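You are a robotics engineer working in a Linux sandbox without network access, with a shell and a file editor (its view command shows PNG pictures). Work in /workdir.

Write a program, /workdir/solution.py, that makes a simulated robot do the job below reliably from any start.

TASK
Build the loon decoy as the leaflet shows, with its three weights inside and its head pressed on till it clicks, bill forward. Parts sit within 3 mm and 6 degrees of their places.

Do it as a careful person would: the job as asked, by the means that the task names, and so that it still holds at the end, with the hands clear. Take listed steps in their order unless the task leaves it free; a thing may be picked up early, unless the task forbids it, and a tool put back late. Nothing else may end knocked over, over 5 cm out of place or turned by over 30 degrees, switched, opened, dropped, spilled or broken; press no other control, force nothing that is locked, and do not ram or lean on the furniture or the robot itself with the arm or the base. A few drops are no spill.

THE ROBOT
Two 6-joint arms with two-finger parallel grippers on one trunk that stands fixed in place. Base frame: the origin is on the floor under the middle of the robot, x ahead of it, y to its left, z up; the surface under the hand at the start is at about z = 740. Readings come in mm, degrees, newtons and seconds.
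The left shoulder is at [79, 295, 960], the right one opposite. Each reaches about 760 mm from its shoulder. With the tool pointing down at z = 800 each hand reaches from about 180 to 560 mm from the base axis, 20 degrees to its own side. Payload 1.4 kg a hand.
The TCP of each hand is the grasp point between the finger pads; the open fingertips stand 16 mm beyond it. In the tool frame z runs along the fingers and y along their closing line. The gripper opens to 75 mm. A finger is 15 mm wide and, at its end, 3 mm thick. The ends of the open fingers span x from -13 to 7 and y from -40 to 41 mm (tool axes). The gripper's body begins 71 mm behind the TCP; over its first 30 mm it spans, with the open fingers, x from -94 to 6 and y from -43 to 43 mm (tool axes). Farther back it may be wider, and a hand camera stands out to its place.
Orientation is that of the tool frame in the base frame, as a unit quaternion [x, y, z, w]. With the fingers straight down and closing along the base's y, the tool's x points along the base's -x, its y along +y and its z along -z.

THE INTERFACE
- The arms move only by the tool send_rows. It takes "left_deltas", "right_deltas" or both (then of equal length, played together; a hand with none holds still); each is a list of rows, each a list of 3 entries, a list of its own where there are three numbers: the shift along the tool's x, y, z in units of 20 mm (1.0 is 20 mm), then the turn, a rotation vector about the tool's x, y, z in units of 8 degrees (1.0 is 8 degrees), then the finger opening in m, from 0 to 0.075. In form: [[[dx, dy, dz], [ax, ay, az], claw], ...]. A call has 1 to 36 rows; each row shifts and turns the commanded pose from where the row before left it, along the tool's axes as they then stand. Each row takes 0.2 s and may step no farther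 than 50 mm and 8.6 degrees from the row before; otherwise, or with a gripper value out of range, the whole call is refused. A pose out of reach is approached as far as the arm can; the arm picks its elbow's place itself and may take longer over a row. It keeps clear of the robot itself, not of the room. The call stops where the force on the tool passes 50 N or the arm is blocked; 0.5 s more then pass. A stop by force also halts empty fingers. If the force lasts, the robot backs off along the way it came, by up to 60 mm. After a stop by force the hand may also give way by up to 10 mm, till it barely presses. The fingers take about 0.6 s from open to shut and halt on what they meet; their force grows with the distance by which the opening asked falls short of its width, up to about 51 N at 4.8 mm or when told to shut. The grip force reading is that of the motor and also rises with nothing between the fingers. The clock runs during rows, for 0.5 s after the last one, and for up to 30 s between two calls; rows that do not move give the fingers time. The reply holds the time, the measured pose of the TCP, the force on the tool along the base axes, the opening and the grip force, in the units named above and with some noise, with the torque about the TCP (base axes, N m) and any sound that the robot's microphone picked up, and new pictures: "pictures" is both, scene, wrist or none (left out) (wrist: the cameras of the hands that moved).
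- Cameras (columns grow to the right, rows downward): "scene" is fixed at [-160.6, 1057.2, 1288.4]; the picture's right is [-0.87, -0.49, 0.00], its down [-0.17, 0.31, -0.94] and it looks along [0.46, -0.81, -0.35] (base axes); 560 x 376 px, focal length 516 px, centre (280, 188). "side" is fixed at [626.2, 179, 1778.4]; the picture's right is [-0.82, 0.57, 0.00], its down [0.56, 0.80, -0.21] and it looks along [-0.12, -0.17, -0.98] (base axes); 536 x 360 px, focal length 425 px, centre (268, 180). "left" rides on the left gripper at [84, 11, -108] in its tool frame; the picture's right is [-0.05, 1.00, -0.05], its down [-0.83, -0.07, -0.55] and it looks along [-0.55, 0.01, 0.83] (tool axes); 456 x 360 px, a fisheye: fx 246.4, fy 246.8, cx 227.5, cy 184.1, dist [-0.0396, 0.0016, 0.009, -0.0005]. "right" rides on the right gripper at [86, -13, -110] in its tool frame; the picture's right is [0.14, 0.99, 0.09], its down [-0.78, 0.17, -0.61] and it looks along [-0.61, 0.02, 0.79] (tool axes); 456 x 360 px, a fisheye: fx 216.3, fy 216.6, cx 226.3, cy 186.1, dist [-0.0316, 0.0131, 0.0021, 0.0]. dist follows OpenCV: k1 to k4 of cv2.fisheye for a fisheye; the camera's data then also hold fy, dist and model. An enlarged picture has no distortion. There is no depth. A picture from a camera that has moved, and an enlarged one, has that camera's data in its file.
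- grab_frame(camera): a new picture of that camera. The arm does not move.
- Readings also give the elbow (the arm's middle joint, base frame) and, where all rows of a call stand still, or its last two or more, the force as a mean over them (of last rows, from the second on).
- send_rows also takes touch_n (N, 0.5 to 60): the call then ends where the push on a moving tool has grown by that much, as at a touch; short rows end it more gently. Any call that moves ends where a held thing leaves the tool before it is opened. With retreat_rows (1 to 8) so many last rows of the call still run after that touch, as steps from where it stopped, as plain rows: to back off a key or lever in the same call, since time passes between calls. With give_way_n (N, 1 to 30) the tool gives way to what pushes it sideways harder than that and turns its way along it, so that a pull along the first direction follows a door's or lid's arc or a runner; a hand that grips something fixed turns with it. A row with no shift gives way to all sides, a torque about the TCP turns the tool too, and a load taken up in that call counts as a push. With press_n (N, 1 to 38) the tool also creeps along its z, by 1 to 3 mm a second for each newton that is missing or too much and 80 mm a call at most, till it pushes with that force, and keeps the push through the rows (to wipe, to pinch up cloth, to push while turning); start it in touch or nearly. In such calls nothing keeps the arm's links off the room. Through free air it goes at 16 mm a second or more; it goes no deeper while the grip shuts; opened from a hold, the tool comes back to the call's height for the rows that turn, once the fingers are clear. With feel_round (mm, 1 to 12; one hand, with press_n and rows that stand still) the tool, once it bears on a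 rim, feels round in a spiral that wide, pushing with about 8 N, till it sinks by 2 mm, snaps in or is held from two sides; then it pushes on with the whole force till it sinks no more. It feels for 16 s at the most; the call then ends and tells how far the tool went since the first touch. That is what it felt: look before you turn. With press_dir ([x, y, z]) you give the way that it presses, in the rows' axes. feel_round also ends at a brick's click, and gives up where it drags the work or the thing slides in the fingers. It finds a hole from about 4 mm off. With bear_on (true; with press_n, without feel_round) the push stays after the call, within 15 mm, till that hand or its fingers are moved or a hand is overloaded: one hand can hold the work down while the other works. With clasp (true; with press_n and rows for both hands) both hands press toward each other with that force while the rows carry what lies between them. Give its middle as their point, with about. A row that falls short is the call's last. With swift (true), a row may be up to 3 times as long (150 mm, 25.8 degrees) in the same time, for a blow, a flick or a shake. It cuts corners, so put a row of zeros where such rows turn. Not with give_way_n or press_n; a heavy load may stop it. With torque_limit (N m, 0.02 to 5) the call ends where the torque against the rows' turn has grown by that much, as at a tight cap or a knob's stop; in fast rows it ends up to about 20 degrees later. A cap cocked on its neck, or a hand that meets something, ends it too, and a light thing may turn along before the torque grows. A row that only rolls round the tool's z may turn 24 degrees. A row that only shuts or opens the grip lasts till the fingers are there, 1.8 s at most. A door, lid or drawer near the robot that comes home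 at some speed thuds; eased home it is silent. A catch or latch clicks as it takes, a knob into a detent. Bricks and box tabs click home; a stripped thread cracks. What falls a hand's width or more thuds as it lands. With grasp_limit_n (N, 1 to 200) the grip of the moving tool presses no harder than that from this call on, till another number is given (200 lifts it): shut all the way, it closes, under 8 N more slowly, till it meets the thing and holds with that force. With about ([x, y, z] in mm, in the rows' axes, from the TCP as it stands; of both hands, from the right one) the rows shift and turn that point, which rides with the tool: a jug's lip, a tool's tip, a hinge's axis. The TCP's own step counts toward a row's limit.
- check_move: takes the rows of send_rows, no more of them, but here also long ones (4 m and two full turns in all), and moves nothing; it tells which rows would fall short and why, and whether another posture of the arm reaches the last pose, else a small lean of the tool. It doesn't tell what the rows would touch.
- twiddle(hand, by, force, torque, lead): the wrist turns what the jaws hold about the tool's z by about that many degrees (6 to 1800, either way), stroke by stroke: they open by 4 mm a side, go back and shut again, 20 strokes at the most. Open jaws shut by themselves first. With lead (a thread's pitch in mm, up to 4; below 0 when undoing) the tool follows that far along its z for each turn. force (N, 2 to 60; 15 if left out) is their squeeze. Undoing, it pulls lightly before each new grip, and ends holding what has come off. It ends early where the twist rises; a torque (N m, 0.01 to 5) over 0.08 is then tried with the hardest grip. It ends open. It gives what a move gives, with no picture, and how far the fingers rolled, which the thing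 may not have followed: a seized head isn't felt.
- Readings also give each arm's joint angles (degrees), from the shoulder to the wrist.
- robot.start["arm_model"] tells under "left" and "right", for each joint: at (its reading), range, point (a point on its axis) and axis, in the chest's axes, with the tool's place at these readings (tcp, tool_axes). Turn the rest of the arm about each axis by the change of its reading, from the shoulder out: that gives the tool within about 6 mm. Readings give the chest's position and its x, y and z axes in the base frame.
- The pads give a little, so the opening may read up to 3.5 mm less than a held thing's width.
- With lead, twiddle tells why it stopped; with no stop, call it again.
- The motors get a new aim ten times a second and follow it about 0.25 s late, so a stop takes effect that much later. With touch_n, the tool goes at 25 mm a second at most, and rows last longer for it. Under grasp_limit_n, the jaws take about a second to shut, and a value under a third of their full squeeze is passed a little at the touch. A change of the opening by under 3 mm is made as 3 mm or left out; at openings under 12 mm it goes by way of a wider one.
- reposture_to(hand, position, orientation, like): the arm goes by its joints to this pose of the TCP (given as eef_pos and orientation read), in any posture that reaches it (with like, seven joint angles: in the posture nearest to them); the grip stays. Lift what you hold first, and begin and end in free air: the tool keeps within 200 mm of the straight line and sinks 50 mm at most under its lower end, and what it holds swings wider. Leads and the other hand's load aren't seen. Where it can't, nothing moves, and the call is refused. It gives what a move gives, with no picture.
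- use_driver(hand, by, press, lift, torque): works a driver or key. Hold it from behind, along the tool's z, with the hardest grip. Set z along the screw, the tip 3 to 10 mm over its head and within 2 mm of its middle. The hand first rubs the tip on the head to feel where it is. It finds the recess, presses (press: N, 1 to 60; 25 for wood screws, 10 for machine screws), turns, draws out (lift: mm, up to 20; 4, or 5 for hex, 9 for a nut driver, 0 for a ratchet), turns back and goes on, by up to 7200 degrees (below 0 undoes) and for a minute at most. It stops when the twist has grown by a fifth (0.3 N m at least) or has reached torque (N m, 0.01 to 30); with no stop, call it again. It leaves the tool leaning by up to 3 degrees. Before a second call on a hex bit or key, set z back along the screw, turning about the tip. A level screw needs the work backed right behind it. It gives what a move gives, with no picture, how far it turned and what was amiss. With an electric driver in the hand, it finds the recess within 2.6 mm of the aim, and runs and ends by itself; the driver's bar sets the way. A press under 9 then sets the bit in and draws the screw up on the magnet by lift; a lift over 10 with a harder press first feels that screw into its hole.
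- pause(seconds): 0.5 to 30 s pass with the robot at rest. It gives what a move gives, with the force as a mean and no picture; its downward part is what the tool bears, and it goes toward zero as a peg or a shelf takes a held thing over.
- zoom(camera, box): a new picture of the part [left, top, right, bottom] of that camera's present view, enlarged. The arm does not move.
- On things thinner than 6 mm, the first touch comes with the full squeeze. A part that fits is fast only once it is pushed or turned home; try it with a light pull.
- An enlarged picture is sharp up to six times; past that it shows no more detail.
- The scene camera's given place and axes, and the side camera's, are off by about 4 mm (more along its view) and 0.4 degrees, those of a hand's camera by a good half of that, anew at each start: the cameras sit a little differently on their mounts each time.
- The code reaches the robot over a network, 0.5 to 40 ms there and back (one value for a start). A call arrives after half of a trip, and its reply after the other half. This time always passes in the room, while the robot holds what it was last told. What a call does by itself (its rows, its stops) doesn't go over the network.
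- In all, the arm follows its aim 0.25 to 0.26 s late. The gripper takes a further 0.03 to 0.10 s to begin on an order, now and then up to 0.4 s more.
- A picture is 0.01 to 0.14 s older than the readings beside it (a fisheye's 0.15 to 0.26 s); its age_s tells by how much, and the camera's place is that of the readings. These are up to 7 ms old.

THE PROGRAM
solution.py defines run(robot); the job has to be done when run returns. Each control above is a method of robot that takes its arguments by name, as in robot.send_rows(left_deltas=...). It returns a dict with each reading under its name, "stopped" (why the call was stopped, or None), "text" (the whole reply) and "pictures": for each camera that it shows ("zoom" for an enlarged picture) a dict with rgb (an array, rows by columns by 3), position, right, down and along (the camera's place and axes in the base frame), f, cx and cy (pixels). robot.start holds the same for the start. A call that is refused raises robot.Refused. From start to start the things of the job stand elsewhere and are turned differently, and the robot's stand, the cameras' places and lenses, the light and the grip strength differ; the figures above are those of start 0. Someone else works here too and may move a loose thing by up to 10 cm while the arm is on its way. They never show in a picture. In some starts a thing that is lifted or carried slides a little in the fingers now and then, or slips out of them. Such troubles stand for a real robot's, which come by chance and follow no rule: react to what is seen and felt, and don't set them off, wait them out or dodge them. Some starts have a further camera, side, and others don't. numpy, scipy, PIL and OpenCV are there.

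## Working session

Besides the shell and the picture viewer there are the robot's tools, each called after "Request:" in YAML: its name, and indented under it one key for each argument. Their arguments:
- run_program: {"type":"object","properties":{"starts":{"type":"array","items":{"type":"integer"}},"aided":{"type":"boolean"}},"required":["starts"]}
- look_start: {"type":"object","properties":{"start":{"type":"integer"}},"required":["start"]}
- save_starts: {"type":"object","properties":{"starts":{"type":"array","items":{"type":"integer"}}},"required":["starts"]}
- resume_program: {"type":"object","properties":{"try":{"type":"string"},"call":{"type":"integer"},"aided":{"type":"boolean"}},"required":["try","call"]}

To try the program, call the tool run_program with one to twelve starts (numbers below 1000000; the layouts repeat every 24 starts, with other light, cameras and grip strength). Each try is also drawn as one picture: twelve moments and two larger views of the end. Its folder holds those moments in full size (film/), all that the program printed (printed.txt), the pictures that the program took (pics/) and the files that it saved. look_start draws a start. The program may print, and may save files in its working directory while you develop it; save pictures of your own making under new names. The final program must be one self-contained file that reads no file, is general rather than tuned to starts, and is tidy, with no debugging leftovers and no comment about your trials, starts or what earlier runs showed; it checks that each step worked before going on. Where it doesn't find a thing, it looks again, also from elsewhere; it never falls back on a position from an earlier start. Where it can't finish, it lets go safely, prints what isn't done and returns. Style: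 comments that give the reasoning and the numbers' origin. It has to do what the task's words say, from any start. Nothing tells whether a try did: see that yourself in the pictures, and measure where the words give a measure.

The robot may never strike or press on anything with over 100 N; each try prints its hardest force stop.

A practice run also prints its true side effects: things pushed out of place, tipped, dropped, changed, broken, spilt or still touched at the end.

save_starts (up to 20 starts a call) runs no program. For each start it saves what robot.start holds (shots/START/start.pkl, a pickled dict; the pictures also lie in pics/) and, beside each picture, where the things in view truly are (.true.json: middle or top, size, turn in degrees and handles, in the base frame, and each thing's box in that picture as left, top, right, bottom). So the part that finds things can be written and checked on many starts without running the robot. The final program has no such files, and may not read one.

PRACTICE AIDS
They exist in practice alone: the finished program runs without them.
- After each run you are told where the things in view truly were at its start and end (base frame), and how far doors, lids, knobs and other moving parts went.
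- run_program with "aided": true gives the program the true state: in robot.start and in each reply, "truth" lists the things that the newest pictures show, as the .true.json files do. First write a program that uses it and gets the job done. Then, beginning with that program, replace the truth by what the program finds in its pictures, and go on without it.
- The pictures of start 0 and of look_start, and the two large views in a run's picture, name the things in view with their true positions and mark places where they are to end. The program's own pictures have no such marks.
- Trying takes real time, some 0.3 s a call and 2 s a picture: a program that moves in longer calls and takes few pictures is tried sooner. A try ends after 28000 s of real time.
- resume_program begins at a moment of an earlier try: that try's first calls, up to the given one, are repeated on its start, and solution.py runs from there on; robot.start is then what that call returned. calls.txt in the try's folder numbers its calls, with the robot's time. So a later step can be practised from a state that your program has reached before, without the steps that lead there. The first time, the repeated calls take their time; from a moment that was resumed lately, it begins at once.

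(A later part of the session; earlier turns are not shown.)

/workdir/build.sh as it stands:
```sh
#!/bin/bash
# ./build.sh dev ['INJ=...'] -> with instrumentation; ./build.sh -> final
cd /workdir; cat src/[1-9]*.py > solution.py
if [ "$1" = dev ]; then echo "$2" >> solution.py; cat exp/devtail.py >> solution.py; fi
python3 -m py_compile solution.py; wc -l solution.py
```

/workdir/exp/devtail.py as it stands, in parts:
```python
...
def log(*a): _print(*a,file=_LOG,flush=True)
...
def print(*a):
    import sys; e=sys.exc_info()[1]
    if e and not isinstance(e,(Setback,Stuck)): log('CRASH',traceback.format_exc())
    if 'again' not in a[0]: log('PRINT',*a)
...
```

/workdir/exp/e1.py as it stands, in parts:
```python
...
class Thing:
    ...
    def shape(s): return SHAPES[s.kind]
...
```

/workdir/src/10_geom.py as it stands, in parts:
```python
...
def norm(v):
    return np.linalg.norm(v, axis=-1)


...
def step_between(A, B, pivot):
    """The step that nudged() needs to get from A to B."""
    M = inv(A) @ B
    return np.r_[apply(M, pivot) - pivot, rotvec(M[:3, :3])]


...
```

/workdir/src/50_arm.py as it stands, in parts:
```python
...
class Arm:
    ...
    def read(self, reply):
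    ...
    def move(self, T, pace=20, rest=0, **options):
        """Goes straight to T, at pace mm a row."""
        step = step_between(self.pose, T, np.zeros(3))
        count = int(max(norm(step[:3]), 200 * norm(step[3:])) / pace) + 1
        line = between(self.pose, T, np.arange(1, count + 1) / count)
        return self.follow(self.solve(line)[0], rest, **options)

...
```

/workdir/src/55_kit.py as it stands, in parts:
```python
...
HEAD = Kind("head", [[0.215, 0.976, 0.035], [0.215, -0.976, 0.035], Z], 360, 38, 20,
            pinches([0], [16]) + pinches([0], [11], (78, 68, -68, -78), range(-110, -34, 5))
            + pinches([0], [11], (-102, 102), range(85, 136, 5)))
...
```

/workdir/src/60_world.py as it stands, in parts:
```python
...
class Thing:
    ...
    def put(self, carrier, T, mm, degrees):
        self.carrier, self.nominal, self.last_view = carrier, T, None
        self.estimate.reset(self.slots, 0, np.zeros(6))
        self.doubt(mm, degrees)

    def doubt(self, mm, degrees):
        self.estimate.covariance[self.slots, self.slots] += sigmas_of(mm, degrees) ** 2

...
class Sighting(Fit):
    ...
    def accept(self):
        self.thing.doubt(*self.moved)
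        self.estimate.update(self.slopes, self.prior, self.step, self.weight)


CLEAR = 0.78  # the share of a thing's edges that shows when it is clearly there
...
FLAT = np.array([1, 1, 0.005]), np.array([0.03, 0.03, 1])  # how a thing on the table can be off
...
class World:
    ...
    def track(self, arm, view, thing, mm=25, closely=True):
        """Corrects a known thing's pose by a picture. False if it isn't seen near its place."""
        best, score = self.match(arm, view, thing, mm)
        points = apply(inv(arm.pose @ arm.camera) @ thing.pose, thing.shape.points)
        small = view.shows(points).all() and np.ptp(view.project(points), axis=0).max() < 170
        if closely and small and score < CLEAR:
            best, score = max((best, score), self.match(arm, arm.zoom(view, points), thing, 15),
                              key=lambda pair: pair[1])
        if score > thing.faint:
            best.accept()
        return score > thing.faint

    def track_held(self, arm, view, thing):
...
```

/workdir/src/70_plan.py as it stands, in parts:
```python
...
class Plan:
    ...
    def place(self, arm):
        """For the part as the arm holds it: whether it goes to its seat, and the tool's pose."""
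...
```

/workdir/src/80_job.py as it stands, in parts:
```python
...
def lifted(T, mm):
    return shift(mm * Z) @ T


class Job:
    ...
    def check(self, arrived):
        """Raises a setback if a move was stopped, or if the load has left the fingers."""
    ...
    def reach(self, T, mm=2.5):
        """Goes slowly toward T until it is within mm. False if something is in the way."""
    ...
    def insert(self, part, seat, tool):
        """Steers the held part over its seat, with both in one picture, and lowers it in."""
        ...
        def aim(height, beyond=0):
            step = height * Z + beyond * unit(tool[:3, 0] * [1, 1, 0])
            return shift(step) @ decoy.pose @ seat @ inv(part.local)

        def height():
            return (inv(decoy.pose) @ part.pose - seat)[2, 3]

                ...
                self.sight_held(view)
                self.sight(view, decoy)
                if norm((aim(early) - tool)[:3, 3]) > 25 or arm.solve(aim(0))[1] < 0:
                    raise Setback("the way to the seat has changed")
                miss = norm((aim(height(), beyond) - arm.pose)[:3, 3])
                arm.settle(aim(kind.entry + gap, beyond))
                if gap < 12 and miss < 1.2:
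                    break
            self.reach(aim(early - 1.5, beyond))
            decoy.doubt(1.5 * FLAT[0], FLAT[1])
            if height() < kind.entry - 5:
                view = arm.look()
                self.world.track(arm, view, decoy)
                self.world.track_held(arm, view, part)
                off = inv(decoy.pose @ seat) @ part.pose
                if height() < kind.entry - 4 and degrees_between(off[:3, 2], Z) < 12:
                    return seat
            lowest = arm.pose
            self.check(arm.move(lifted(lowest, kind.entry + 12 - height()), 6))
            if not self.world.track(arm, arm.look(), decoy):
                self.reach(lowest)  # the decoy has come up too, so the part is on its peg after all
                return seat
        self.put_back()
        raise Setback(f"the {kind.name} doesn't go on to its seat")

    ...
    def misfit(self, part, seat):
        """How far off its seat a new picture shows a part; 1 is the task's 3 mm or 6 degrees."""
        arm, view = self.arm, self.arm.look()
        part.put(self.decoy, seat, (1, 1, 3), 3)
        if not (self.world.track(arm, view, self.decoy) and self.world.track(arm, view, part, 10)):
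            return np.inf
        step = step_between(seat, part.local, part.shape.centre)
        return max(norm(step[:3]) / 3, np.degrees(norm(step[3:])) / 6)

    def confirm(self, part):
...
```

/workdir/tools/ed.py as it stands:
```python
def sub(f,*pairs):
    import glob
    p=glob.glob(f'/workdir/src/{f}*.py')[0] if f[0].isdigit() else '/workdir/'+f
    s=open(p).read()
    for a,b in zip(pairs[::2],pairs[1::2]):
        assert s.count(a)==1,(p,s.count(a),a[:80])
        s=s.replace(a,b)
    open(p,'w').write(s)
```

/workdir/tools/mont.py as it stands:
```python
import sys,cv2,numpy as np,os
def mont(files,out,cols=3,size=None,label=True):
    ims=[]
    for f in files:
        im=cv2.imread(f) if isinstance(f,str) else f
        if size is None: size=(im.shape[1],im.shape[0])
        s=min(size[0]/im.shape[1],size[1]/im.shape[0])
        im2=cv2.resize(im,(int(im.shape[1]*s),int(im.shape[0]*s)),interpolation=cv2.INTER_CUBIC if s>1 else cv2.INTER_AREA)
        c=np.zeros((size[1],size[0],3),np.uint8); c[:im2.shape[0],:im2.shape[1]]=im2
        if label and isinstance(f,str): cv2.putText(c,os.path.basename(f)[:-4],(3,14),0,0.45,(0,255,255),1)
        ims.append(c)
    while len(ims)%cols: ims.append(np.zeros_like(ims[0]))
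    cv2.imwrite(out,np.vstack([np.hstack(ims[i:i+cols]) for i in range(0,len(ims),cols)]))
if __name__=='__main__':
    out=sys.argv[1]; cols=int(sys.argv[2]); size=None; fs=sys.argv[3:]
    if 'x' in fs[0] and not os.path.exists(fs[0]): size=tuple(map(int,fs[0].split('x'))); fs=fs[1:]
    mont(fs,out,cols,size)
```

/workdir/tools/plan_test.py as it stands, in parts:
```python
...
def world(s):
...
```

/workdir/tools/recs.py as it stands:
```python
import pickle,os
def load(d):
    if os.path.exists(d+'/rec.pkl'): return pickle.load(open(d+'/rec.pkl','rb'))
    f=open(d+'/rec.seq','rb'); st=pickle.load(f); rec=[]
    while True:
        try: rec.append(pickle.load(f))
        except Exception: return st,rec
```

Request:
run_program:
  starts: [220,221,222,223,224,225,226,227,228,229]
  aided: true

```text
start 220: the program ran to its end; ended at 957 s after 690 calls; force stops 0; side effects: none; picture: runs/040_start220/film.png
truly, at the start (base frame, mm): decoy hull middle [514.0, -112.0, 776.0], turned -78.0 degrees; decoy wing middle [590.0, 114.0, 750.0], turned -97.0 degrees; decoy wing middle [516.0, 191.0, 750.0], turned -76.0 degrees; ballast weight middle [370.0, -109.0, 751.0], turned 44.0 degrees; ballast weight middle [499.0, -405.0, 751.0], turned -107.0 degrees; ballast weight middle [442.0, -358.0, 751.0], turned 125.0 degrees; decoy back middle [356.0, 90.0, 760.0], turned -90.0 degrees; decoy tail middle [621.0, -133.0, 750.0], turned -106.0 degrees; striped collar middle [525.0, -350.0, 745.0], turned 139.0 degrees; decoy head middle [343.0, -288.0, 751.0], turned 28.0 degrees; reel rung middle [365.0, 357.0, 768.0], turned -86.0 degrees; reel rung middle [476.0, 333.0, 768.0], turned -109.0 degrees
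truly, at the end (base frame, mm): decoy hull middle [497.0, -123.0, 776.0], turned -89.0 degrees; decoy wing middle [537.0, -137.0, 790.0], turned -89.0 degrees; decoy wing middle [459.0, -139.0, 790.0], turned -90.0 degrees; ballast weight middle [497.0, -86.0, 779.0], turned -55.0 degrees; ballast weight middle [498.0, -124.0, 779.0], turned -91.0 degrees; ballast weight middle [498.0, -163.0, 779.0], turned -146.0 degrees; decoy back middle [498.0, -125.0, 800.0], turned -90.0 degrees; decoy tail middle [499.0, -235.0, 790.0], turned -90.0 degrees; striped collar middle [496.0, -28.0, 785.0], turned -126.0 degrees; decoy head middle [497.0, 4.0, 830.0], turned -90.0 degrees; reel rung middle [361.0, 474.0, 768.0], turned -69.0 degrees; reel wall plate middle [409.0, 617.0, 801.0], turned -34.0 degrees; reel rung middle [365.0, 357.0, 768.0], turned -86.0 degrees
JUDGE FAIL ['head'] n9 worst 3.0 snap True done 9

start 221: the program ran to its end; ended at 718 s after 553 calls; force stops 0; side effects: none; picture: runs/040_start221/film.png
truly, at the start (base frame, mm): decoy hull middle [502.0, -134.0, 772.0], turned -117.0 degrees; decoy wing middle [598.0, 103.0, 745.0], turned -91.0 degrees; decoy wing middle [501.0, 98.0, 745.0], turned -99.0 degrees; ballast weight middle [197.0, -406.0, 747.0], turned -148.0 degrees; ballast weight middle [277.0, -151.0, 747.0], turned 175.0 degrees; ballast weight middle [619.0, -365.0, 747.0], turned 180.0 degrees; decoy back middle [400.0, 70.0, 756.0], turned -68.0 degrees; decoy tail middle [641.0, -172.0, 745.0], turned 167.0 degrees; striped collar middle [484.0, -511.0, 741.0], turned -77.0 degrees; decoy head middle [514.0, -432.0, 746.0], turned 169.0 degrees; reel rung middle [563.0, 365.0, 763.0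], turned -116.0 degrees; reel rung middle [533.0, 255.0, 763.0], turned -156.0 degrees; reel rung middle [613.0, 371.0, 763.0], turned -129.0 degrees; reel rung middle [629.0, 205.0, 763.0], turned -102.0 degrees
truly, at the end (base frame, mm): decoy hull middle [502.0, -134.0, 772.0], turned -117.0 degrees; decoy wing middle [529.0, -165.0, 785.0], turned -117.0 degrees; decoy wing middle [460.0, -130.0, 785.0], turned -117.0 degrees; ballast weight middle [484.0, -169.0, 775.0], turned 19.0 degrees; ballast weight middle [518.0, -102.0, 775.0], turned 88.0 degrees; ballast weight middle [501.0, -136.0, 775.0], turned 152.0 degrees; decoy back middle [502.0, -136.0, 796.0], turned -117.0 degrees; decoy tail middle [450.0, -233.0, 785.0], turned -117.0 degrees; striped collar middle [545.0, -49.0, 781.0], turned -56.0 degrees; decoy head middle [560.0, -22.0, 824.0], turned -119.0 degrees
JUDGE OK [] n9 worst 1.5 snap True done 9

start 222: the program ran to its end; ended at 604 s after 466 calls; force stops 0; side effects: none; picture: runs/040_start222/film.png
truly, at the start (base frame, mm): decoy hull middle [474.0, -246.0, 772.0], turned -120.0 degrees; decoy wing middle [567.0, -19.0, 746.0], turned -82.0 degrees; decoy wing middle [379.0, 66.0, 746.0], turned -128.0 degrees; ballast weight middle [604.0, -357.0, 747.0], turned 165.0 degrees; ballast weight middle [330.0, -309.0, 747.0], turned -53.0 degrees; ballast weight middle [274.0, -274.0, 747.0], turned 126.0 degrees; decoy back middle [648.0, -65.0, 756.0], turned 77.0 degrees; decoy tail middle [484.0, -488.0, 746.0], turned -22.0 degrees; striped collar middle [325.0, -171.0, 742.0], turned 115.0 degrees; decoy head middle [260.0, -398.0, 747.0], turned -32.0 degrees; reel rung middle [437.0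, 311.0, 764.0], turned -145.0 degrees; reel rung middle [552.0, 307.0, 764.0], turned -149.0 degrees; reel rung middle [536.0, 262.0, 764.0], turned -160.0 degrees; reel wall plate middle [603.0, 466.0, 797.0], turned -138.0 degrees; reel rung middle [594.0, 187.0, 764.0], turned -108.0 degrees; pegged disc middle [594.0, 629.0, 749.0], turned -102.0 degrees
truly, at the end (base frame, mm): decoy hull middle [474.0, -246.0, 772.0], turned -119.0 degrees; decoy wing middle [500.0, -278.0, 786.0], turned -119.0 degrees; decoy wing middle [432.0, -240.0, 786.0], turned -119.0 degrees; ballast weight middle [472.0, -247.0, 775.0], turned 137.0 degrees; ballast weight middle [454.0, -280.0, 775.0], turned -109.0 degrees; ballast weight middle [492.0, -214.0, 775.0], turned 24.0 degrees; decoy back middle [473.0, -247.0, 796.0], turned 61.0 degrees; decoy tail middle [419.0, -344.0, 786.0], turned -119.0 degrees; striped collar middle [520.0, -163.0, 782.0], turned 130.0 degrees; decoy head middle [536.0, -135.0, 824.0], turned -119.0 degrees
JUDGE OK [] n9 worst 1.3 snap True done 9

start 223: the program ran to its end; ended at 764 s after 521 calls; force stops 0; side effects: none; picture: runs/040_start223/film.png
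truly, at the start (base frame, mm): decoy hull middle [549.0, -244.0, 779.0], turned -98.0 degrees; decoy wing middle [654.0, -52.0, 753.0], turned -144.0 degrees; decoy wing middle [456.0, -45.0, 753.0], turned -105.0 degrees; ballast weight middle [335.0, -245.0, 754.0], turned -49.0 degrees; ballast weight middle [406.0, -294.0, 754.0], turned 134.0 degrees; ballast weight middle [484.0, -452.0, 754.0], turned -115.0 degrees; decoy back middle [657.0, -263.0, 763.0], turned -82.0 degrees; decoy tail middle [384.0, -172.0, 753.0], turned 151.0 degrees; striped collar middle [250.0, -460.0, 748.0], turned 112.0 degrees; decoy head middle [567.0, -557.0, 754.0], turned 71.0 degrees; reel rung middle [548.0, 269.0, 771.0], turned -104.0 degrees; reel rung middle [653.0, 124.0, 771.0], turned -51.0 degrees
truly, at the end (base frame, mm): decoy hull middle [477.0, -210.0, 779.0], turned -92.0 degrees; decoy wing middle [516.0, -227.0, 793.0], turned -92.0 degrees; decoy wing middle [438.0, -224.0, 793.0], turned -92.0 degrees; ballast weight middle [479.0, -174.0, 782.0], turned 155.0 degrees; ballast weight middle [477.0, -211.0, 782.0], turned -22.0 degrees; ballast weight middle [476.0, -249.0, 782.0], turned -162.0 degrees; decoy back middle [478.0, -210.0, 803.0], turned -92.0 degrees; decoy tail middle [472.0, -322.0, 793.0], turned -93.0 degrees; striped collar middle [481.0, -115.0, 789.0], turned -7.0 degrees; decoy head middle [482.0, -83.0, 831.0], turned -91.0 degrees
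JUDGE OK [] n9 worst 2.5 snap True done 9

start 224: the program ran to its end; ended at 563 s after 430 calls; force stops 0; side effects: none; picture: runs/040_start224/film.png
truly, at the start (base frame, mm): decoy hull middle [429.0, -210.0, 784.0], turned -98.0 degrees; decoy wing middle [494.0, 46.0, 758.0], turned -96.0 degrees; decoy wing middle [398.0, 79.0, 758.0], turned -91.0 degrees; ballast weight middle [586.0, -322.0, 759.0], turned -155.0 degrees; ballast weight middle [464.0, -371.0, 759.0], turned -154.0 degrees; ballast weight middle [406.0, -489.0, 759.0], turned 0.0 degrees; decoy back middle [578.0, -186.0, 768.0], turned -99.0 degrees; decoy tail middle [334.0, -82.0, 758.0], turned 53.0 degrees; striped collar middle [312.0, -262.0, 754.0], turned 107.0 degrees; decoy head middle [309.0, -409.0, 759.0], turned 21.0 degrees; reel rung middle [416.0, 286.0, 776.0], turned -142.0 degrees
truly, at the end (base frame, mm): decoy hull middle [429.0, -210.0, 784.0], turned -98.0 degrees; decoy wing middle [465.0, -231.0, 798.0], turned -98.0 degrees; decoy wing middle [389.0, -219.0, 798.0], turned -98.0 degrees; ballast weight middle [434.0, -174.0, 787.0], turned -137.0 degrees; ballast weight middle [429.0, -212.0, 787.0], turned -91.0 degrees; ballast weight middle [423.0, -249.0, 787.0], turned 71.0 degrees; decoy back middle [427.0, -212.0, 808.0], turned -98.0 degrees; decoy tail middle [413.0, -321.0, 798.0], turned -98.0 degrees; striped collar middle [442.0, -116.0, 794.0], turned 130.0 degrees; decoy head middle [447.0, -85.0, 837.0], turned -99.0 degrees
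JUDGE OK [] n9 worst 1.7 snap True done 9

start 225: the program ran to its end; ended at 752 s after 572 calls; force stops 0; side effects: none; picture: runs/040_start225/film.png
truly, at the start (base frame, mm): decoy hull middle [479.0, -218.0, 783.0], turned -170.0 degrees; decoy wing middle [525.0, 96.0, 757.0], turned -95.0 degrees; decoy wing middle [340.0, 125.0, 757.0], turned -109.0 degrees; ballast weight middle [400.0, -357.0, 758.0], turned 104.0 degrees; ballast weight middle [537.0, -525.0, 758.0], turned 26.0 degrees; ballast weight middle [504.0, -395.0, 758.0], turned -22.0 degrees; decoy back middle [590.0, 164.0, 767.0], turned -102.0 degrees; decoy tail middle [643.0, -445.0, 757.0], turned -156.0 degrees; striped collar middle [643.0, -11.0, 753.0], turned 15.0 degrees; decoy head middle [245.0, -456.0, 758.0], turned -95.0 degrees; reel rung middle [480.0, 392.0, 775.0], turned -84.0 degrees; reel rung middle [418.0, 261.0, 775.0], turned -129.0 degrees; reel rung middle [484.0, 329.0, 775.0], turned -130.0 degrees; reel wall plate middle [467.0, 548.0, 808.0], turned -67.0 degrees; reel rung middle [490.0, 263.0, 775.0], turned -143.0 degrees; pegged disc middle [488.0, 706.0, 760.0], turned -93.0 degrees
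truly, at the end (base frame, mm): decoy hull middle [569.0, -230.0, 783.0], turned -173.0 degrees; decoy wing middle [558.0, -270.0, 797.0], turned -173.0 degrees; decoy wing middle [549.0, -194.0, 797.0], turned -173.0 degrees; ballast weight middle [567.0, -230.0, 786.0], turned 128.0 degrees; ballast weight middle [529.0, -235.0, 786.0], turned 76.0 degrees; ballast weight middle [605.0, -226.0, 786.0], turned 63.0 degrees; decoy back middle [568.0, -231.0, 807.0], turned -173.0 degrees; decoy tail middle [457.0, -244.0, 797.0], turned -172.0 degrees; striped collar middle [662.0, -218.0, 793.0], turned 46.0 degrees; decoy head middle [694.0, -216.0, 835.0], turned -177.0 degrees; reel wall plate middle [467.0, 548.0, 808.0], turned -67.0 degrees; reel rung middle [480.0, 392.0, 775.0], turned -84.0 degrees
JUDGE OK [] n9 worst 1.8 snap True done 9

start 226: the program ran to its end; ended at 599 s after 447 calls; force stops 0; side effects: none; picture: runs/040_start226/film.png
truly, at the start (base frame, mm): decoy hull middle [388.0, -146.0, 772.0], turned -26.0 degrees; decoy wing middle [523.0, 145.0, 746.0], turned -72.0 degrees; decoy wing middle [377.0, 152.0, 746.0], turned -120.0 degrees; ballast weight middle [400.0, -352.0, 747.0], turned -7.0 degrees; ballast weight middle [235.0, -241.0, 747.0], turned -173.0 degrees; ballast weight middle [561.0, -155.0, 747.0], turned 91.0 degrees; decoy back middle [604.0, 74.0, 756.0], turned -94.0 degrees; decoy tail middle [445.0, -310.0, 745.0], turned -106.0 degrees; striped collar middle [499.0, -392.0, 741.0], turned 169.0 degrees; decoy head middle [307.0, -526.0, 746.0], turned -140.0 degrees; reel rung middle [408.0, 303.0, 764.0], turned -109.0 degrees; reel rung middle [490.0, 340.0, 764.0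], turned -80.0 degrees
truly, at the end (base frame, mm): decoy hull middle [387.0, -147.0, 772.0], turned -25.0 degrees; decoy wing middle [418.0, -118.0, 786.0], turned -25.0 degrees; decoy wing middle [385.0, -188.0, 786.0], turned -25.0 degrees; ballast weight middle [424.0, -163.0, 775.0], turned 88.0 degrees; ballast weight middle [355.0, -131.0, 775.0], turned 173.0 degrees; ballast weight middle [389.0, -147.0, 775.0], turned 159.0 degrees; decoy back middle [389.0, -146.0, 796.0], turned 155.0 degrees; decoy tail middle [490.0, -194.0, 785.0], turned -25.0 degrees; striped collar middle [301.0, -106.0, 781.0], turned -124.0 degrees; decoy head middle [273.0, -93.0, 826.0], turned -25.0 degrees; reel rung middle [456.0, 388.0, 764.0], turned -56.0 degrees; reel rung middle [408.0, 303.0, 764.0], turned -109.0 degrees; reel wall plate middle [497.0, 496.0, 796.0], turned -53.0 degrees
JUDGE OK [] n9 worst 2.3 snap True done 9

start 227: the program ran to its end; ended at 596 s after 475 calls; force stops 0; side effects: none; picture: runs/040_start227/film.png
truly, at the start (base frame, mm): decoy hull middle [422.0, 93.0, 785.0], turned -160.0 degrees; decoy wing middle [478.0, 276.0, 758.0], turned -97.0 degrees; decoy wing middle [369.0, 253.0, 758.0], turned -108.0 degrees; ballast weight middle [669.0, -256.0, 759.0], turned -69.0 degrees; ballast weight middle [398.0, -305.0, 759.0], turned 104.0 degrees; ballast weight middle [614.0, -227.0, 759.0], turned -162.0 degrees; decoy back middle [223.0, 237.0, 769.0], turned -49.0 degrees; decoy tail middle [554.0, -54.0, 758.0], turned 127.0 degrees; striped collar middle [297.0, -102.0, 754.0], turned 52.0 degrees; decoy head middle [539.0, -328.0, 759.0], turned -3.0 degrees; reel rung middle [325.0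, 480.0, 776.0], turned -133.0 degrees; reel rung middle [413.0, 511.0, 776.0], turned -33.0 degrees; reel rung middle [455.0, 540.0, 776.0], turned -35.0 degrees; reel rung middle [388.0, 567.0, 776.0], turned -71.0 degrees
truly, at the end (base frame, mm): decoy hull middle [421.0, 93.0, 785.0], turned -160.0 degrees; decoy wing middle [420.0, 52.0, 798.0], turned -160.0 degrees; decoy wing middle [394.0, 125.0, 798.0], turned -160.0 degrees; ballast weight middle [420.0, 93.0, 787.0], turned 40.0 degrees; ballast weight middle [384.0, 80.0, 787.0], turned -104.0 degrees; ballast weight middle [455.0, 109.0, 793.0], turned -50.0 degrees; decoy back middle [417.0, 91.0, 819.0], turned 22.0 degrees; decoy tail middle [316.0, 55.0, 798.0], turned -160.0 degrees; striped collar middle [511.0, 125.0, 794.0], turned 161.0 degrees; decoy head middle [541.0, 135.0, 837.0], turned -161.0 degrees; reel rung middle [325.0, 480.0, 776.0], turned -133.0 degrees; reel rung middle [388.0, 567.0, 776.0], turned -71.0 degrees; reel rung middle [413.0, 511.0, 776.0], turned -33.0 degrees; reel wall plate middle [389.0, 719.0, 809.0], turned -119.0 degrees; reel rung middle [455.0, 540.0, 776.0], turned -35.0 degrees
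JUDGE FAIL ['weight', 'back'] n9 worst 3.7 snap True done 9

start 228: the program ran to its end; ended at 1563 s after 964 calls; force stops 0; side effects: none; picture: runs/040_start228/film.png
truly, at the start (base frame, mm): decoy hull middle [550.0, -207.0, 785.0], turned -110.0 degrees; decoy wing middle [672.0, 97.0, 758.0], turned -100.0 degrees; decoy wing middle [540.0, 89.0, 758.0], turned -123.0 degrees; ballast weight middle [485.0, -566.0, 759.0], turned -10.0 degrees; ballast weight middle [387.0, -407.0, 759.0], turned 1.0 degrees; ballast weight middle [344.0, -500.0, 759.0], turned 141.0 degrees; decoy back middle [423.0, -183.0, 769.0], turned -103.0 degrees; decoy tail middle [681.0, -222.0, 758.0], turned -97.0 degrees; striped collar middle [311.0, -253.0, 754.0], turned 60.0 degrees; decoy head middle [618.0, -490.0, 759.0], turned 105.0 degrees; reel rung middle [554.0, 277.0, 776.0], turned -79.0 degrees
truly, at the end (base frame, mm): decoy hull middle [501.0, -292.0, 785.0], turned -108.0 degrees; decoy wing middle [533.0, -319.0, 798.0], turned -108.0 degrees; decoy wing middle [459.0, -295.0, 798.0], turned -109.0 degrees; ballast weight middle [488.0, -330.0, 788.0], turned -16.0 degrees; decoy back middle [500.0, -294.0, 809.0], turned 72.0 degrees; decoy tail middle [466.0, -399.0, 798.0], turned -108.0 degrees; striped collar middle [530.0, -202.0, 794.0], turned 74.0 degrees; decoy head middle [540.0, -172.0, 837.0], turned -108.0 degrees
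JUDGE OK [] n9 worst 1.4 snap True done 9

start 229: the program ran to its end; ended at 613 s after 471 calls; force stops 0; side effects: none; picture: runs/040_start229/film.png
truly, at the start (base frame, mm): decoy hull middle [441.0, 41.0, 772.0], turned -156.0 degrees; decoy wing middle [505.0, 371.0, 746.0], turned -66.0 degrees; decoy wing middle [339.0, 201.0, 746.0], turned -130.0 degrees; ballast weight middle [304.0, 42.0, 747.0], turned 79.0 degrees; ballast weight middle [431.0, -57.0, 747.0], turned 35.0 degrees; ballast weight middle [423.0, -207.0, 747.0], turned 149.0 degrees; decoy back middle [588.0, 269.0, 756.0], turned -67.0 degrees; decoy tail middle [587.0, -98.0, 745.0], turned 68.0 degrees; striped collar middle [331.0, -114.0, 741.0], turned -69.0 degrees; decoy head middle [529.0, -308.0, 746.0], turned 141.0 degrees; reel rung middle [357.0, 467.0, 764.0], turned -47.0 degrees; reel rung middle [501.0, 476.0, 764.0], turned -78.0 degrees; reel rung middle [430.0, 542.0, 764.0], turned -74.0 degrees; reel rung middle [411.0, 618.0, 764.0], turned -144.0 degrees
truly, at the end (base frame, mm): decoy hull middle [439.0, 41.0, 772.0], turned -155.0 degrees; decoy wing middle [441.0, -1.0, 786.0], turned -155.0 degrees; decoy wing middle [409.0, 69.0, 786.0], turned -155.0 degrees; ballast weight middle [438.0, 40.0, 775.0], turned 59.0 degrees; ballast weight middle [471.0, 57.0, 775.0], turned -44.0 degrees; ballast weight middle [403.0, 24.0, 775.0], turned 118.0 degrees; decoy back middle [437.0, 40.0, 796.0], turned -155.0 degrees; decoy tail middle [337.0, -7.0, 785.0], turned -156.0 degrees; striped collar middle [524.0, 81.0, 781.0], turned -90.0 degrees; decoy head middle [554.0, 94.0, 825.0], turned -154.0 degrees; reel rung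 middle [357.0, 467.0, 764.0], turned -47.0 degrees; reel rung middle [411.0, 618.0, 764.0], turned -144.0 degrees; reel rung middle [430.0, 542.0, 764.0], turned -74.0 degrees; reel wall plate middle [423.0, 788.0, 796.0], turned -51.0 degrees; reel rung middle [501.0, 476.0, 764.0], turned -78.0 degrees
JUDGE OK [] n9 worst 1.2 snap True done 9
```

```bash
cd /workdir && python3 tools/sum.py 040
```

```text
040/220 wi:TTTP!LPDP!LPDLPI+ wi:PDPI+ we:P!LPDPI+ we:PI+ we:PI+ ta:PI+ ba:PI+ co:PI+ he:PDPDPI+++++ | hy-1/0 | FAIL ['head'] n9 worst 3.0
      wing+ isn't where it was [c127]; wing+ slipped  [c173]; weight slipped  [c328]
040/221 wi:SLPDPI+ wi:PDPI+ we:PI+ we:PI+ we:PDPI+ ta:SLPI+ ba:PI+ co:PI+ he:PDPI+ | hy-2/1 | OK 1.5
040/222 wi:PDPI+ wi:PI+ we:PI+ we:PI+ we:PI+ ta:PI+ ba:PDPI+ co:PI+ he:P!LPDPI-+-+- | hy0/1 | OK 1.3
      head slipped  [c382]
040/223 wi:TSLPDPI+ wi:PI+ we:PI+ we:PI+ we:PI+ ta:PI+ ba:TSLPI+ co:PI+ he:PDPDPI-+-+- | hy1/1 | OK 2.5
040/224 wi:PI+ wi:PI+ we:PI+ we:PI+ we:PI+ ta:PI+ ba:PI+ co:PI+ he:PDPDPI+ | hy-1/1 | OK 1.7
040/225 wi:PDPI!LDPI+ wi:PI+ we:PI+ we:PI+ we:PI+ ta:PI+ ba:PDPI+ co:PDPI+ he:PDPI-+++++ | hy-4/0 | OK 1.8
      hull isn't where it was [c103]
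040/226 wi:PI+ wi:PI+ we:P!LPI+ we:PI+ we:PI+ ta:PI+ ba:PDPI+ co:PI+ he:PDPI-+-+- | hy0/1 | OK 2.3
      weight isn't where it was [c132]
040/227 wi:PI+ wi:PI+ we:PI-- we:PI+ we:PI+ ta:PI+ ba:PI- co:PI+ he:PDPI+ | hy-1/1 | FAIL ['weight', 'back'] n9 worst 3.7
040/228 wi:SLP!LPDLPDLLLPB!LPDLPDLPDLP!LLLPDLP!LPDLPDPDPI+ wi:PDPI+ we:PI+ we:PI+ we:PI+ ta:TSLPDPB!LPI+ ba:PI+ co:PI+ he:PDPDPI++++- | hy0/1 | OK 1.4
      wing+ slipped  [c133]; wing+ isn't properly in  [c236]; wing+ isn't where it was [c326]; wing+ isn't where it was [c383]; tail isn't properly in  [c766]
040/229 wi:PI+ wi:PI+ we:PI+ we:PI+ we:PI+ ta:P!LPI+ ba:PI+ co:PI+ he:PDPDPI++-+- | hy1/1 | OK 1.2
       missed tail [c249]
```

```bash
cd /workdir && awk '/ADVANCE weight/{f++} f==1||f==2' runs/040_start227/log.txt | awk '/insert/{g=1} g' | cut -c1-150 | grep -v "hull mm" | head -50; awk '/ADVANCE back/{f=1} /ADVANCE collar/{f=0} f' runs/040_start227/log.txt | awk '/insert/{g=1} g' | grep -v "^      k" | cut -c1-150
```

```text
  insert tool [458.  99. 807.] yaw 80 tilt 26 slack 27 [c152 cpu36]
      k63 weight mm0 sup 0.95 sh 0.84 sur 0.8 [-1.8  0.   0.9] [ 0.3 -0.3  0.1]
      k64 weight mm0 sup 0.89 sh 0.74 sur 0.9 [-1.9 -0.1  1.2] [ 0.2 -0.6  0. ]
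    reach False [-0.2  0.1  6.6] in hull [-36.1  -0.5  36.6] F [1.0, 0.5, 6.4]
      k66 weight mm0 sup 0.73 sh 0.69 sur 0.8 [-1.7  0.1  0.9] [-0.2  0.3  0. ]
      k67 weight mm0 sup 0.70 sh 0.71 sur 0.7 [-0.9  0.2  0.4] [-0.2  0.3  0. ]
    reach False [-0.7  1.4  5.3] in hull [-35.9  -1.7  35.2] F [-4.0, -3.8, 8.9]
      k68 weight mm0 sup 0.72 sh 0.51 sur 0.8 [-1.7 -0.1  1.2] [-0.1  0.2 -0. ]
ADVANCE weight [c192 cpu37]
      k69 weight mm0 sup 0.64 sh 0.69 sur 0.9 [1.1 0.3 0.7] [-1.5  2.   0.1]
      k69 weight mm10 sup 0.62 sh 0.76 sur 2.9 [0.6 0.6 8.8] [-1.4  1.2  0.6]
      k69 weight mm10L sup 0.61 sh 0.69 sur 0.9 [10.6  2.2  0.3] [-1.  -0.6  2.5]
      k70 weight mm0 sup 0.47 sh 0.69 sur 1.8 [1.8 0.3 1.1] [-3.4 -1.3  0. ]
      k70 weight mm15 sup 0.54 sh 0.75 sur 3.2 [1.7 0.6 7.3] [-3.8  4.9  1.1]
      k70 weight mm15L sup 0.51 sh 0.75 sur 2.4 [3.6 0.7 6.5] [-5.1  0.9 -0.3]
    misfit 0.43
  SEATED weight [-0.1 -0.2  1.1] [c194 cpu38]
  insert tool [449. 102. 832.] yaw 19 tilt 0 slack 28 [c333 cpu47]
    ! stopped in row 6 (left hand): touch
    ! stopped in row 3 (left hand): touch
    reach False [-3.3  0.6 12.2] in hull [ 5.5 -1.8 55.1] F [-0.4, -0.3, 13.4]
ADVANCE back [c351 cpu48]
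    misfit 1.44
    misfit 0.71
  SEATED back [ 0.3 -0.4  1.4] [c357 cpu49]
```

```bash
cd /workdir && python3 - <<'E'
import sys; sys.path.insert(0,'tools')
import recs, numpy as np
st,rec=recs.load('runs/040_start227')
H=np.array([421,93]);c,s=np.cos(np.radians(-160)),np.sin(np.radians(-160)); last=None
for i in list(range(156,196))+list(range(340,356)):
    n,r,t=rec[i]
    if n=='zoom': continue
    side='right' if i<300 else 'left'; nm='weight' if i<300 else 'back'
    x=min((x for x in t if nm in x['name']),key=lambda x:np.linalg.norm(np.array(x['centre'][:2])-H)); d=np.array(x['centre'][:2])-H
    o=(round(c*d[0]+s*d[1]),round(-s*d[0]+c*d[1]),x['centre'][2],x['tilt'])
    if o!=last: print(i+1,r[side+'_eef_pos'],r[side+'_grip_width'],np.int32(r[side+'_wrist_force']),o)
    last=o
E
python3 tools/mont.py v/a227.jpg 3 520x410 runs/040_start227/k0{66,68,69,70,71}.jpg runs/040_start227/end_scene.jpg
```

```text
157 [450.5, 110.5, 834.5] 20.7 [ 5  4 -1] (-36, 3, 807.0, 1)
158 [451.2, 112.6, 839.6] 20.7 [-2 -2 -1] (-38, 1, 814.0, 2)
159 [449.6, 111.6, 838.9] 20.7 [-3 -4 -2] (-37, 2, 813.0, 1)
160 [451.1, 112.3, 841.8] 20.7 [-3 -4  0] (-38, 1, 816.0, 2)
161 [450.9, 111.0, 838.9] 20.7 [0 1 0] (-37, 2, 813.0, 1)
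163 [449.6, 109.8, 831.0] 20.7 [ 0 -1  0] (-34, 2, 805.0, 1)
164 [451.1, 111.4, 832.4] 20.7 [2 2 0] (-37, 2, 806.0, 1)
166 [448.9, 108.7, 827.2] 20.7 [ 4  3 -1] (-33, 2, 801.0, 1)
167 [451.7, 112.7, 835.0] 20.7 [2 2 1] (-38, 1, 809.0, 2)
168 [449.7, 109.7, 828.7] 20.7 [ 4  4 -2] (-34, 2, 802.0, 1)
169 [451.0, 111.4, 831.6] 20.7 [-2 -1 -1] (-37, 2, 805.0, 1)
170 [450.4, 110.4, 822.2] 20.5 [1 0 6] (-35, 1, 798.0, 7)
171 [451.3, 110.9, 835.4] 20.5 [-4 -4  0] (-37, 2, 810.0, 8)
174 [450.6, 108.2, 838.0] 20.5 [-4 -4  0] (-35, 4, 813.0, 9)
175 [447.8, 107.0, 834.7] 20.5 [ 4  4 -1] (-31, 6, 808.0, 9)
176 [452.0, 111.7, 840.4] 20.5 [-5 -3  0] (-38, 3, 816.0, 8)
177 [449.2, 108.4, 834.0] 20.5 [-1 -1 -2] (-34, 4, 808.0, 9)
178 [450.7, 109.9, 838.4] 20.5 [ 4  3 -1] (-35, 3, 812.0, 8)
180 [451.4, 111.0, 836.2] 20.5 [1 0 0] (-36, 3, 811.0, 8)
181 [450.2, 111.8, 831.2] 20.5 [ 1  1 -1] (-36, 3, 806.0, 8)
182 [450.4, 110.2, 829.4] 20.5 [ 4  4 -1] (-35, 3, 803.0, 8)
183 [450.2, 110.5, 829.9] 20.5 [ 2  1 -1] (-35, 3, 804.0, 8)
184 [451.4, 110.1, 832.2] 20.5 [-2 -2 -1] (-36, 3, 807.0, 8)
185 [451.4, 111.9, 834.0] 20.5 [ 0 -1 -1] (-38, 2, 808.0, 8)
186 [450.2, 111.4, 832.6] 20.5 [2 3 0] (-36, 3, 806.0, 8)
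187 [450.5, 109.9, 822.5] 20.5 [-2 -1  4] (-35, 2, 799.0, 8)
188 [449.8, 112.2, 821.4] 20.5 [-4 -3  8] (-37, 2, 799.0, 8)
190 [449.2, 111.6, 816.5] 28.6 [0 0 2] (-37, -3, 794.0, 29)
192 [452.4, 112.0, 871.2] 28.6 [-2 -1  0] (-37, -3, 794.0, 28)
341 [447.9, 99.2, 867.4] 40.4 [1 0 0] (0, 0, 845.0, 1)
342 [447.7, 99.6, 861.0] 40.4 [1 0 1] (1, 0, 839.0, 1)
344 [447.3, 98.5, 860.4] 40.4 [-1  1  0] (1, 0, 838.0, 1)
345 [445.0, 99.0, 848.2] 40.6 [0 0 0] (2, -2, 824.0, 4)
346 [444.0, 98.4, 846.3] 40.6 [0 0 3] (2, -2, 823.0, 4)
347 [444.2, 99.1, 843.9] 40.6 [ 0  0 13] (2, -2, 822.0, 5)
349 [446.2, 98.6, 836.0] 48.5 [-1  0  1] (4, 1, 819.0, 10)
```

View /workdir/v/a227.jpg

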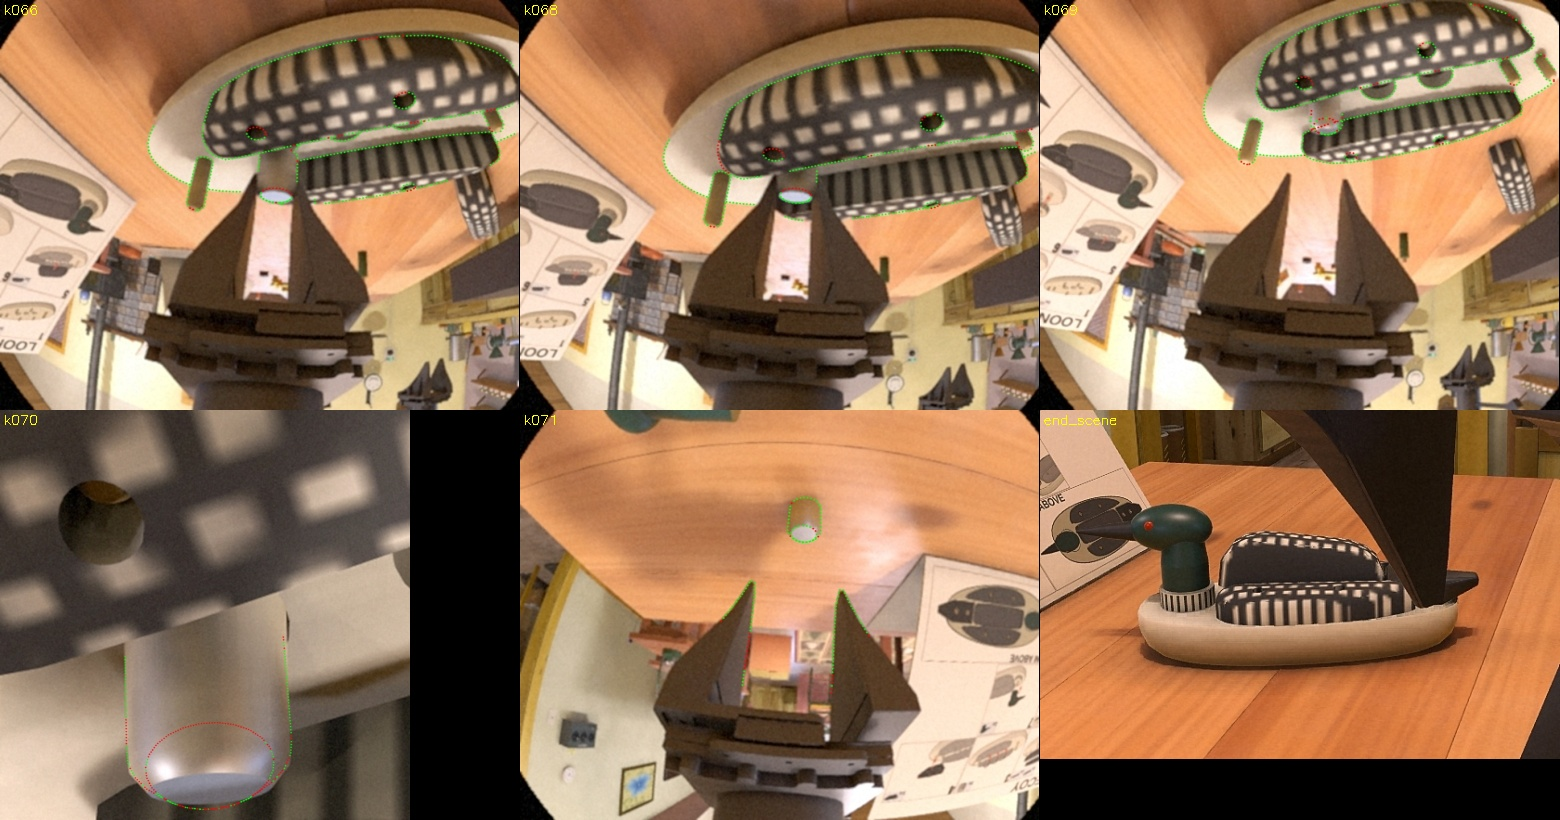

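```bash
cd /workdir && cat > tools/conf.py <<'E'
import glob,re,sys,numpy as np
from collections import defaultdict
S=defaultdict(list); H=defaultdict(list)
for f in sorted(sum((glob.glob(f'/workdir/runs/{a}*/log.txt') for a in sys.argv[1:]),[])):
    L=open(f).read().split('\n'); cur=None; ins=False
    for i,l in enumerate(L):
        w=l.split()
        if not w: continue
        if w[0]=='ADVANCE': cur=w[1][:4]; ins=False
        if w[0]=='insert': ins=True
        if w[0]=='reach' and ins and 'in hull' in l:
            a=[np.fromstring(x,sep=' ') for x in re.findall(r'\[(.*?)\]',l.replace(',',' '))]; H[cur].append((round(a[1][2]-dict(weig=28,head=56).get(cur,40),1),a[0][2],a[2][2],w[1][0],f.split('/')[-2].replace('_start','/')))
        if w[0]=='misfit':
            j=i-1; s=[]
            while L[j].startswith('      k') and L[j].split()[1][:4]==cur: s.append((float(L[j].split()[4]),float(L[j].split()[6]))); j-=1
            if s: S[cur].append(max(s)+(float(w[1]),f.split('/')[-2].replace('_start','/')))
for k,v in S.items(): print(k,len(v),np.percentile([x[0] for x in v],[5,25,50]).round(2),*sorted(v)[:5])
for k,v in H.items(): print(k,len(v),np.percentile([x[0] for x in v],[50,75,95]).round(1),*[' '.join(map(str,x))+';' for x in sorted(v)[-7:]])
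E
python3 tools/conf.py 02[3-9] 03[01] 040; for s in 220 226 223 225; do echo; awk '/insert/{b=""} {b=b"\n"$0} END{print b}' runs/040_start$s/log.txt | grep -E "reach|PRESS|snap$|misfit" | cut -c1-110; done
```

```text
wing 91 [0.81 0.84 0.88] (0.78, 1.0, 0.42, '027/4') (0.79, 1.0, 0.14, '040/223') (0.79, 1.0, 0.27, '030/202') (0.8, 1.0, 0.45, '027/4') (0.81, 0.58, 0.33, '031/219')
weig 105 [0.78 0.82 0.86] (0.64, 0.69, 0.43, '040/227') (0.73, 0.74, 0.44, '027/4') (0.74, 0.74, 0.31, '030/209') (0.74, 0.84, 0.96, '040/220') (0.77, 0.74, 0.29, '031/219')
tail 36 [0.68 0.78 0.82] (0.62, 0.78, 0.2, '030/204') (0.65, 0.78, 0.13, '031/214') (0.69, 0.79, 0.15, '040/221') (0.69, 0.79, 0.17, '030/207') (0.73, 1.0, 0.29, '040/226')
back 37 [0.64 0.78 0.81] (0.57, 0.2, 1.44, '040/227') (0.58, 0.07, 0.71, '040/227') (0.66, 0.19, 0.74, '030/208') (0.68, 0.27, 0.37, '031/206') (0.72, 0.24, 0.36, '040/220')
coll 37 [0.66 0.73 0.79] (0.6, 0.86, 0.94, '031/213') (0.65, 0.86, 0.34, '040/224') (0.66, 0.85, 0.23, '031/217') (0.67, 0.74, 0.08, '030/209') (0.68, 0.82, 0.72, '025/21')
head 35 [0.78 0.83 0.87] (0.69, 0.91, 1.08, '040/225') (0.74, 0.99, 0.51, '031/214') (0.8, 1.0, 0.34, '030/205') (0.8, 1.0, 1.04, '040/224') (0.81, 0.63, 0.27, '031/219')
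wing 113 [1.2 1.9 4.1] 4.1 1.5 1.1 T 040/224; 4.1 2.0 0.6 T 026/1; 4.4 1.9 0.9 T 029/9; 4.5 1.9 0.3 T 040/229; 4.5 2.0 0.9 T 040/223; 4.7 2.3 0.9 T 025/3; 4.8 2.3 0.6 T 028/9;
weig 140 [4.3 5.7 6.8] 6.9 2.1 0.3 T 030/205; 6.9 2.1 0.4 T 030/202; 6.9 2.2 0.7 T 030/201; 7.2 5.3 8.9 F 040/227; 7.3 2.4 0.3 T 040/227; 8.6 6.6 6.4 F 040/227; 11.3 6.5 9.5 F 023/18;
tail 48 [1.2 1.8 6. ] 4.8 2.2 -0.1 T 031/216; 4.8 2.2 0.9 T 028/2; 5.0 -0.5 0.8 T 028/8; 5.4 -0.1 0.9 T 040/225; 6.3 0.5 0.7 T 023/18; 17.3 11.5 1.3 F 023/18; 17.4 17.6 0.7 F 030/209;
back 46 [4.5 6.2 7. ] 6.8 1.3 0.8 T 031/215; 6.8 1.3 1.4 T 040/226; 6.9 1.3 0.3 T 025/5; 6.9 1.5 0.8 T 040/225; 7.1 1.5 0.0 T 040/221; 7.4 1.8 0.3 T 030/205; 15.1 12.2 13.4 F 040/227;
coll 47 [1.3 2.3 4.3] 3.3 0.8 0.8 T 040/225; 3.4 0.7 1.0 T 030/204; 3.4 0.8 -0.7 T 031/213; 4.2 1.6 0.9 T 030/203; 4.3 1.7 -0.7 T 030/209; 6.6 0.8 0.0 T 030/205; 32.5 30.0 0.5 F 023/18;
head 72 [ 5.2  7.2 11.1] 9.9 -1.1 -5.1 T 040/226; 10.7 -0.3 -3.7 T 040/228; 10.9 -0.1 -6.2 T 040/226; 11.3 0.3 -3.3 T 040/229; 19.2 19.4 0.1 F 040/225; 22.1 22.9 0.2 F 024/3; 22.4 23.1 -0.2 F 024/3;

    reach True [-0.1 -0.2  2.2] in hull [-94.8  -0.1  57.7] F [0.9, -0.4, 7.9]
    reach True [-0.8  0.  -2.1] in hull [-94.9  -0.9  64.8] F [-0.4, 0.4, -5.7]
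    reach True [-0.8 -0.4  2.4] in hull [-94.6  -0.9  59.4] F [2.4, 0.4, 5.7]
    reach True [ 0.1 -0.  -2.1] in hull [-94.9   0.1  64.9] F [6.6, 3.7, -5.1]
    reach True [-0.3 -0.1  2.3] in hull [-94.9  -0.4  59.3] F [-5.4, -2.7, 3.0]
    ! heard: snap
  PRESS [3, '*6', 2]
    misfit 1.03
    misfit 0.63

    reach False [-0.7  0.1  5.2] in hull [-95.9  -0.1  60.7] F [-1.0, -2.3, 9.8]
    reach True [ 0.6 -1.2 -1.1] in hull [-93.7  -1.1  65.9] F [0.0, -0.3, -5.1]
    reach False [-0.3 -0.8  5.1] in hull [-94.8  -1.1  62.1] F [0.2, -0.2, 6.0]
    reach True [ 1.4  0.7 -0.1] in hull [-93.9   1.3  66.9] F [0.8, 0.3, -6.2]
    reach False [0.9 0.3 5.6] in hull [-94.3   0.8  62.6] F [-1.2, -2.0, 3.7]
    ! heard: snap
  PRESS [4, 13, '*15', 6]
    misfit 0.91

    reach False [-0.2 -0.6  5. ] in hull [-94.4  -0.1  60.4] F [-3.8, 0.0, 12.1]
    reach True [ 0.2  1.1 -1.7] in hull [-96.1   0.1  65.3] F [-0.2, 0.2, -2.7]
    reach False [0.1 0.1 5.5] in hull [-95.2   0.   62.5] F [2.4, 2.5, 9.1]
    reach True [-0.5  0.3 -1.4] in hull [-95.3  -0.7  65.6] F [-4.3, -1.6, -5.4]
    reach False [-0.4  0.4  6.4] in hull [-95.4  -0.4  63.4] F [3.4, 2.5, 7.4]
    ! heard: snap
  PRESS [7, 12, 16, 20, '*18', 6]
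    misfit 0.76

    reach False [ 6.8  1.3 19.4] in hull [-102.8   -0.    75.2] F [-5.8, -1.5, 0.1]
    reach True [5.6 1.6 3.5] in hull [-101.5   -0.5   59.3] F [-1.5, -0.8, 9.1]
    reach True [-4.4 -1.3 -2.7] in hull [-89.7   0.6  64. ] F [-6.9, 0.1, -2.3]
    reach True [4.2 0.8 3.2] in hull [-99.8  -0.   60.4] F [-5.5, -1.2, 9.1]
    reach True [-5.  -0.3 -2.9] in hull [-89.3  -0.5  63.8] F [-4.9, 0.3, -4.2]
    reach True [ 3.9 -0.2  3.7] in hull [-99.3   0.9  61. ] F [-7.0, -0.7, 6.7]
    ! heard: snap
  PRESS [7, 8, 12, 12, 12, 12, 15, 15, 15, 14, 19, 17, 18, '*20', 2]
    misfit 1.08
    misfit 1.14
    misfit 0.79
```

```bash
cd /workdir && python3 - <<'E'
import sys; sys.path.insert(0,'tools')
import recs, numpy as np
for s in (220,226,222):
    st,rec=recs.load(f'runs/040_start{s}'); rec=[x for x in rec if x[0]!='zoom']
    k=next(i for i,(n,r,t) in enumerate(rec) if 'snap' in r['text'])
    hz=[x['centre'][2] for n,r,t in rec for x in t or [] if 'hull' in x['name']][0]
    print(s,[([x['centre'][2]-hz for x in t if 'head' in x['name']],int(max(r['left_wrist_force'][2],r['right_wrist_force'][2],key=abs))) for n,r,t in rec[k-2:k+7]])
E
cat > /tmp/e.py <<'E'
exec(open('tools/ed.py').read())
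sub('60','''        """Corrects a known thing's pose by a picture. False if it isn't seen near its place."""''',
'''        """Corrects a known thing's pose by a picture. Gives the score, or 0 if it isn't seen."""''',
'''        if score > thing.faint:
            best.accept()
        return score > thing.faint
''','''        if score <= thing.faint:
            return 0
        best.accept()
        return score
''')
sub('80','''            self.reach(aim(early - 1.5, beyond))
            decoy.doubt(1.5 * FLAT[0], FLAT[1])
            if height() < kind.entry - 5:
''','''            # All parts but the head are a loose fit and go down freely.
            down = self.reach(aim(early - 1.5, beyond)) and height() < early + 3
            decoy.doubt(1.5 * FLAT[0], FLAT[1])
            if down or kind is HEAD and height() < kind.entry - 5:
''','''            self.check(arm.move(lifted(lowest, kind.entry + 12 - height()), 6))
''','''            self.check(arm.move(lifted(lowest, kind.entry + 12 - height()), 6))
            part.put(arm, part.local, (3, 0.5, 3), (1, 8, 1))  # the knock may have turned it
''','''        if not (self.world.track(arm, view, self.decoy) and self.world.track(arm, view, part, 10)):
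            return np.inf
        step = step_between(seat, part.local, part.shape.centre)
        return max(norm(step[:3]) / 3, np.degrees(norm(step[3:])) / 6)
''','''        score = self.world.track(arm, view, self.decoy) and self.world.track(arm, view, part, 10)
        step = step_between(seat, part.local, part.shape.centre)
        unclear = (CLEAR - 0.1) / score if score else np.inf  # a part that leans fits poorly
        return max(norm(step[:3]) / 3, np.degrees(norm(step[3:])) / 6, unclear)
''')
E
python3 /tmp/e.py; ./build.sh dev "INJ=dict(resume=('040_start227',192),upto=1)"
```

```text
220 [([55.0], 2), ([55.0], 3), ([54.0], 6), ([54.0], 2), ([54.0], 0), ([54.0], -1), ([54.0], -1), ([54.0], 0), ([54.0], -1)]
226 [([56.0], 3), ([56.0], 12), ([54.0], 15), ([54.0], 6), ([54.0], 0), ([54.0], 0), ([54.0], 0), ([54.0], -1), ([54.0], -1)]
222 [([57.0], 14), ([56.0], 17), ([52.0], 16), ([52.0], 5), ([52.0], 0), ([52.0], 0), ([52.0], 0), ([52.0], 1), ([52.0], 1)]
2077 solution.py
```

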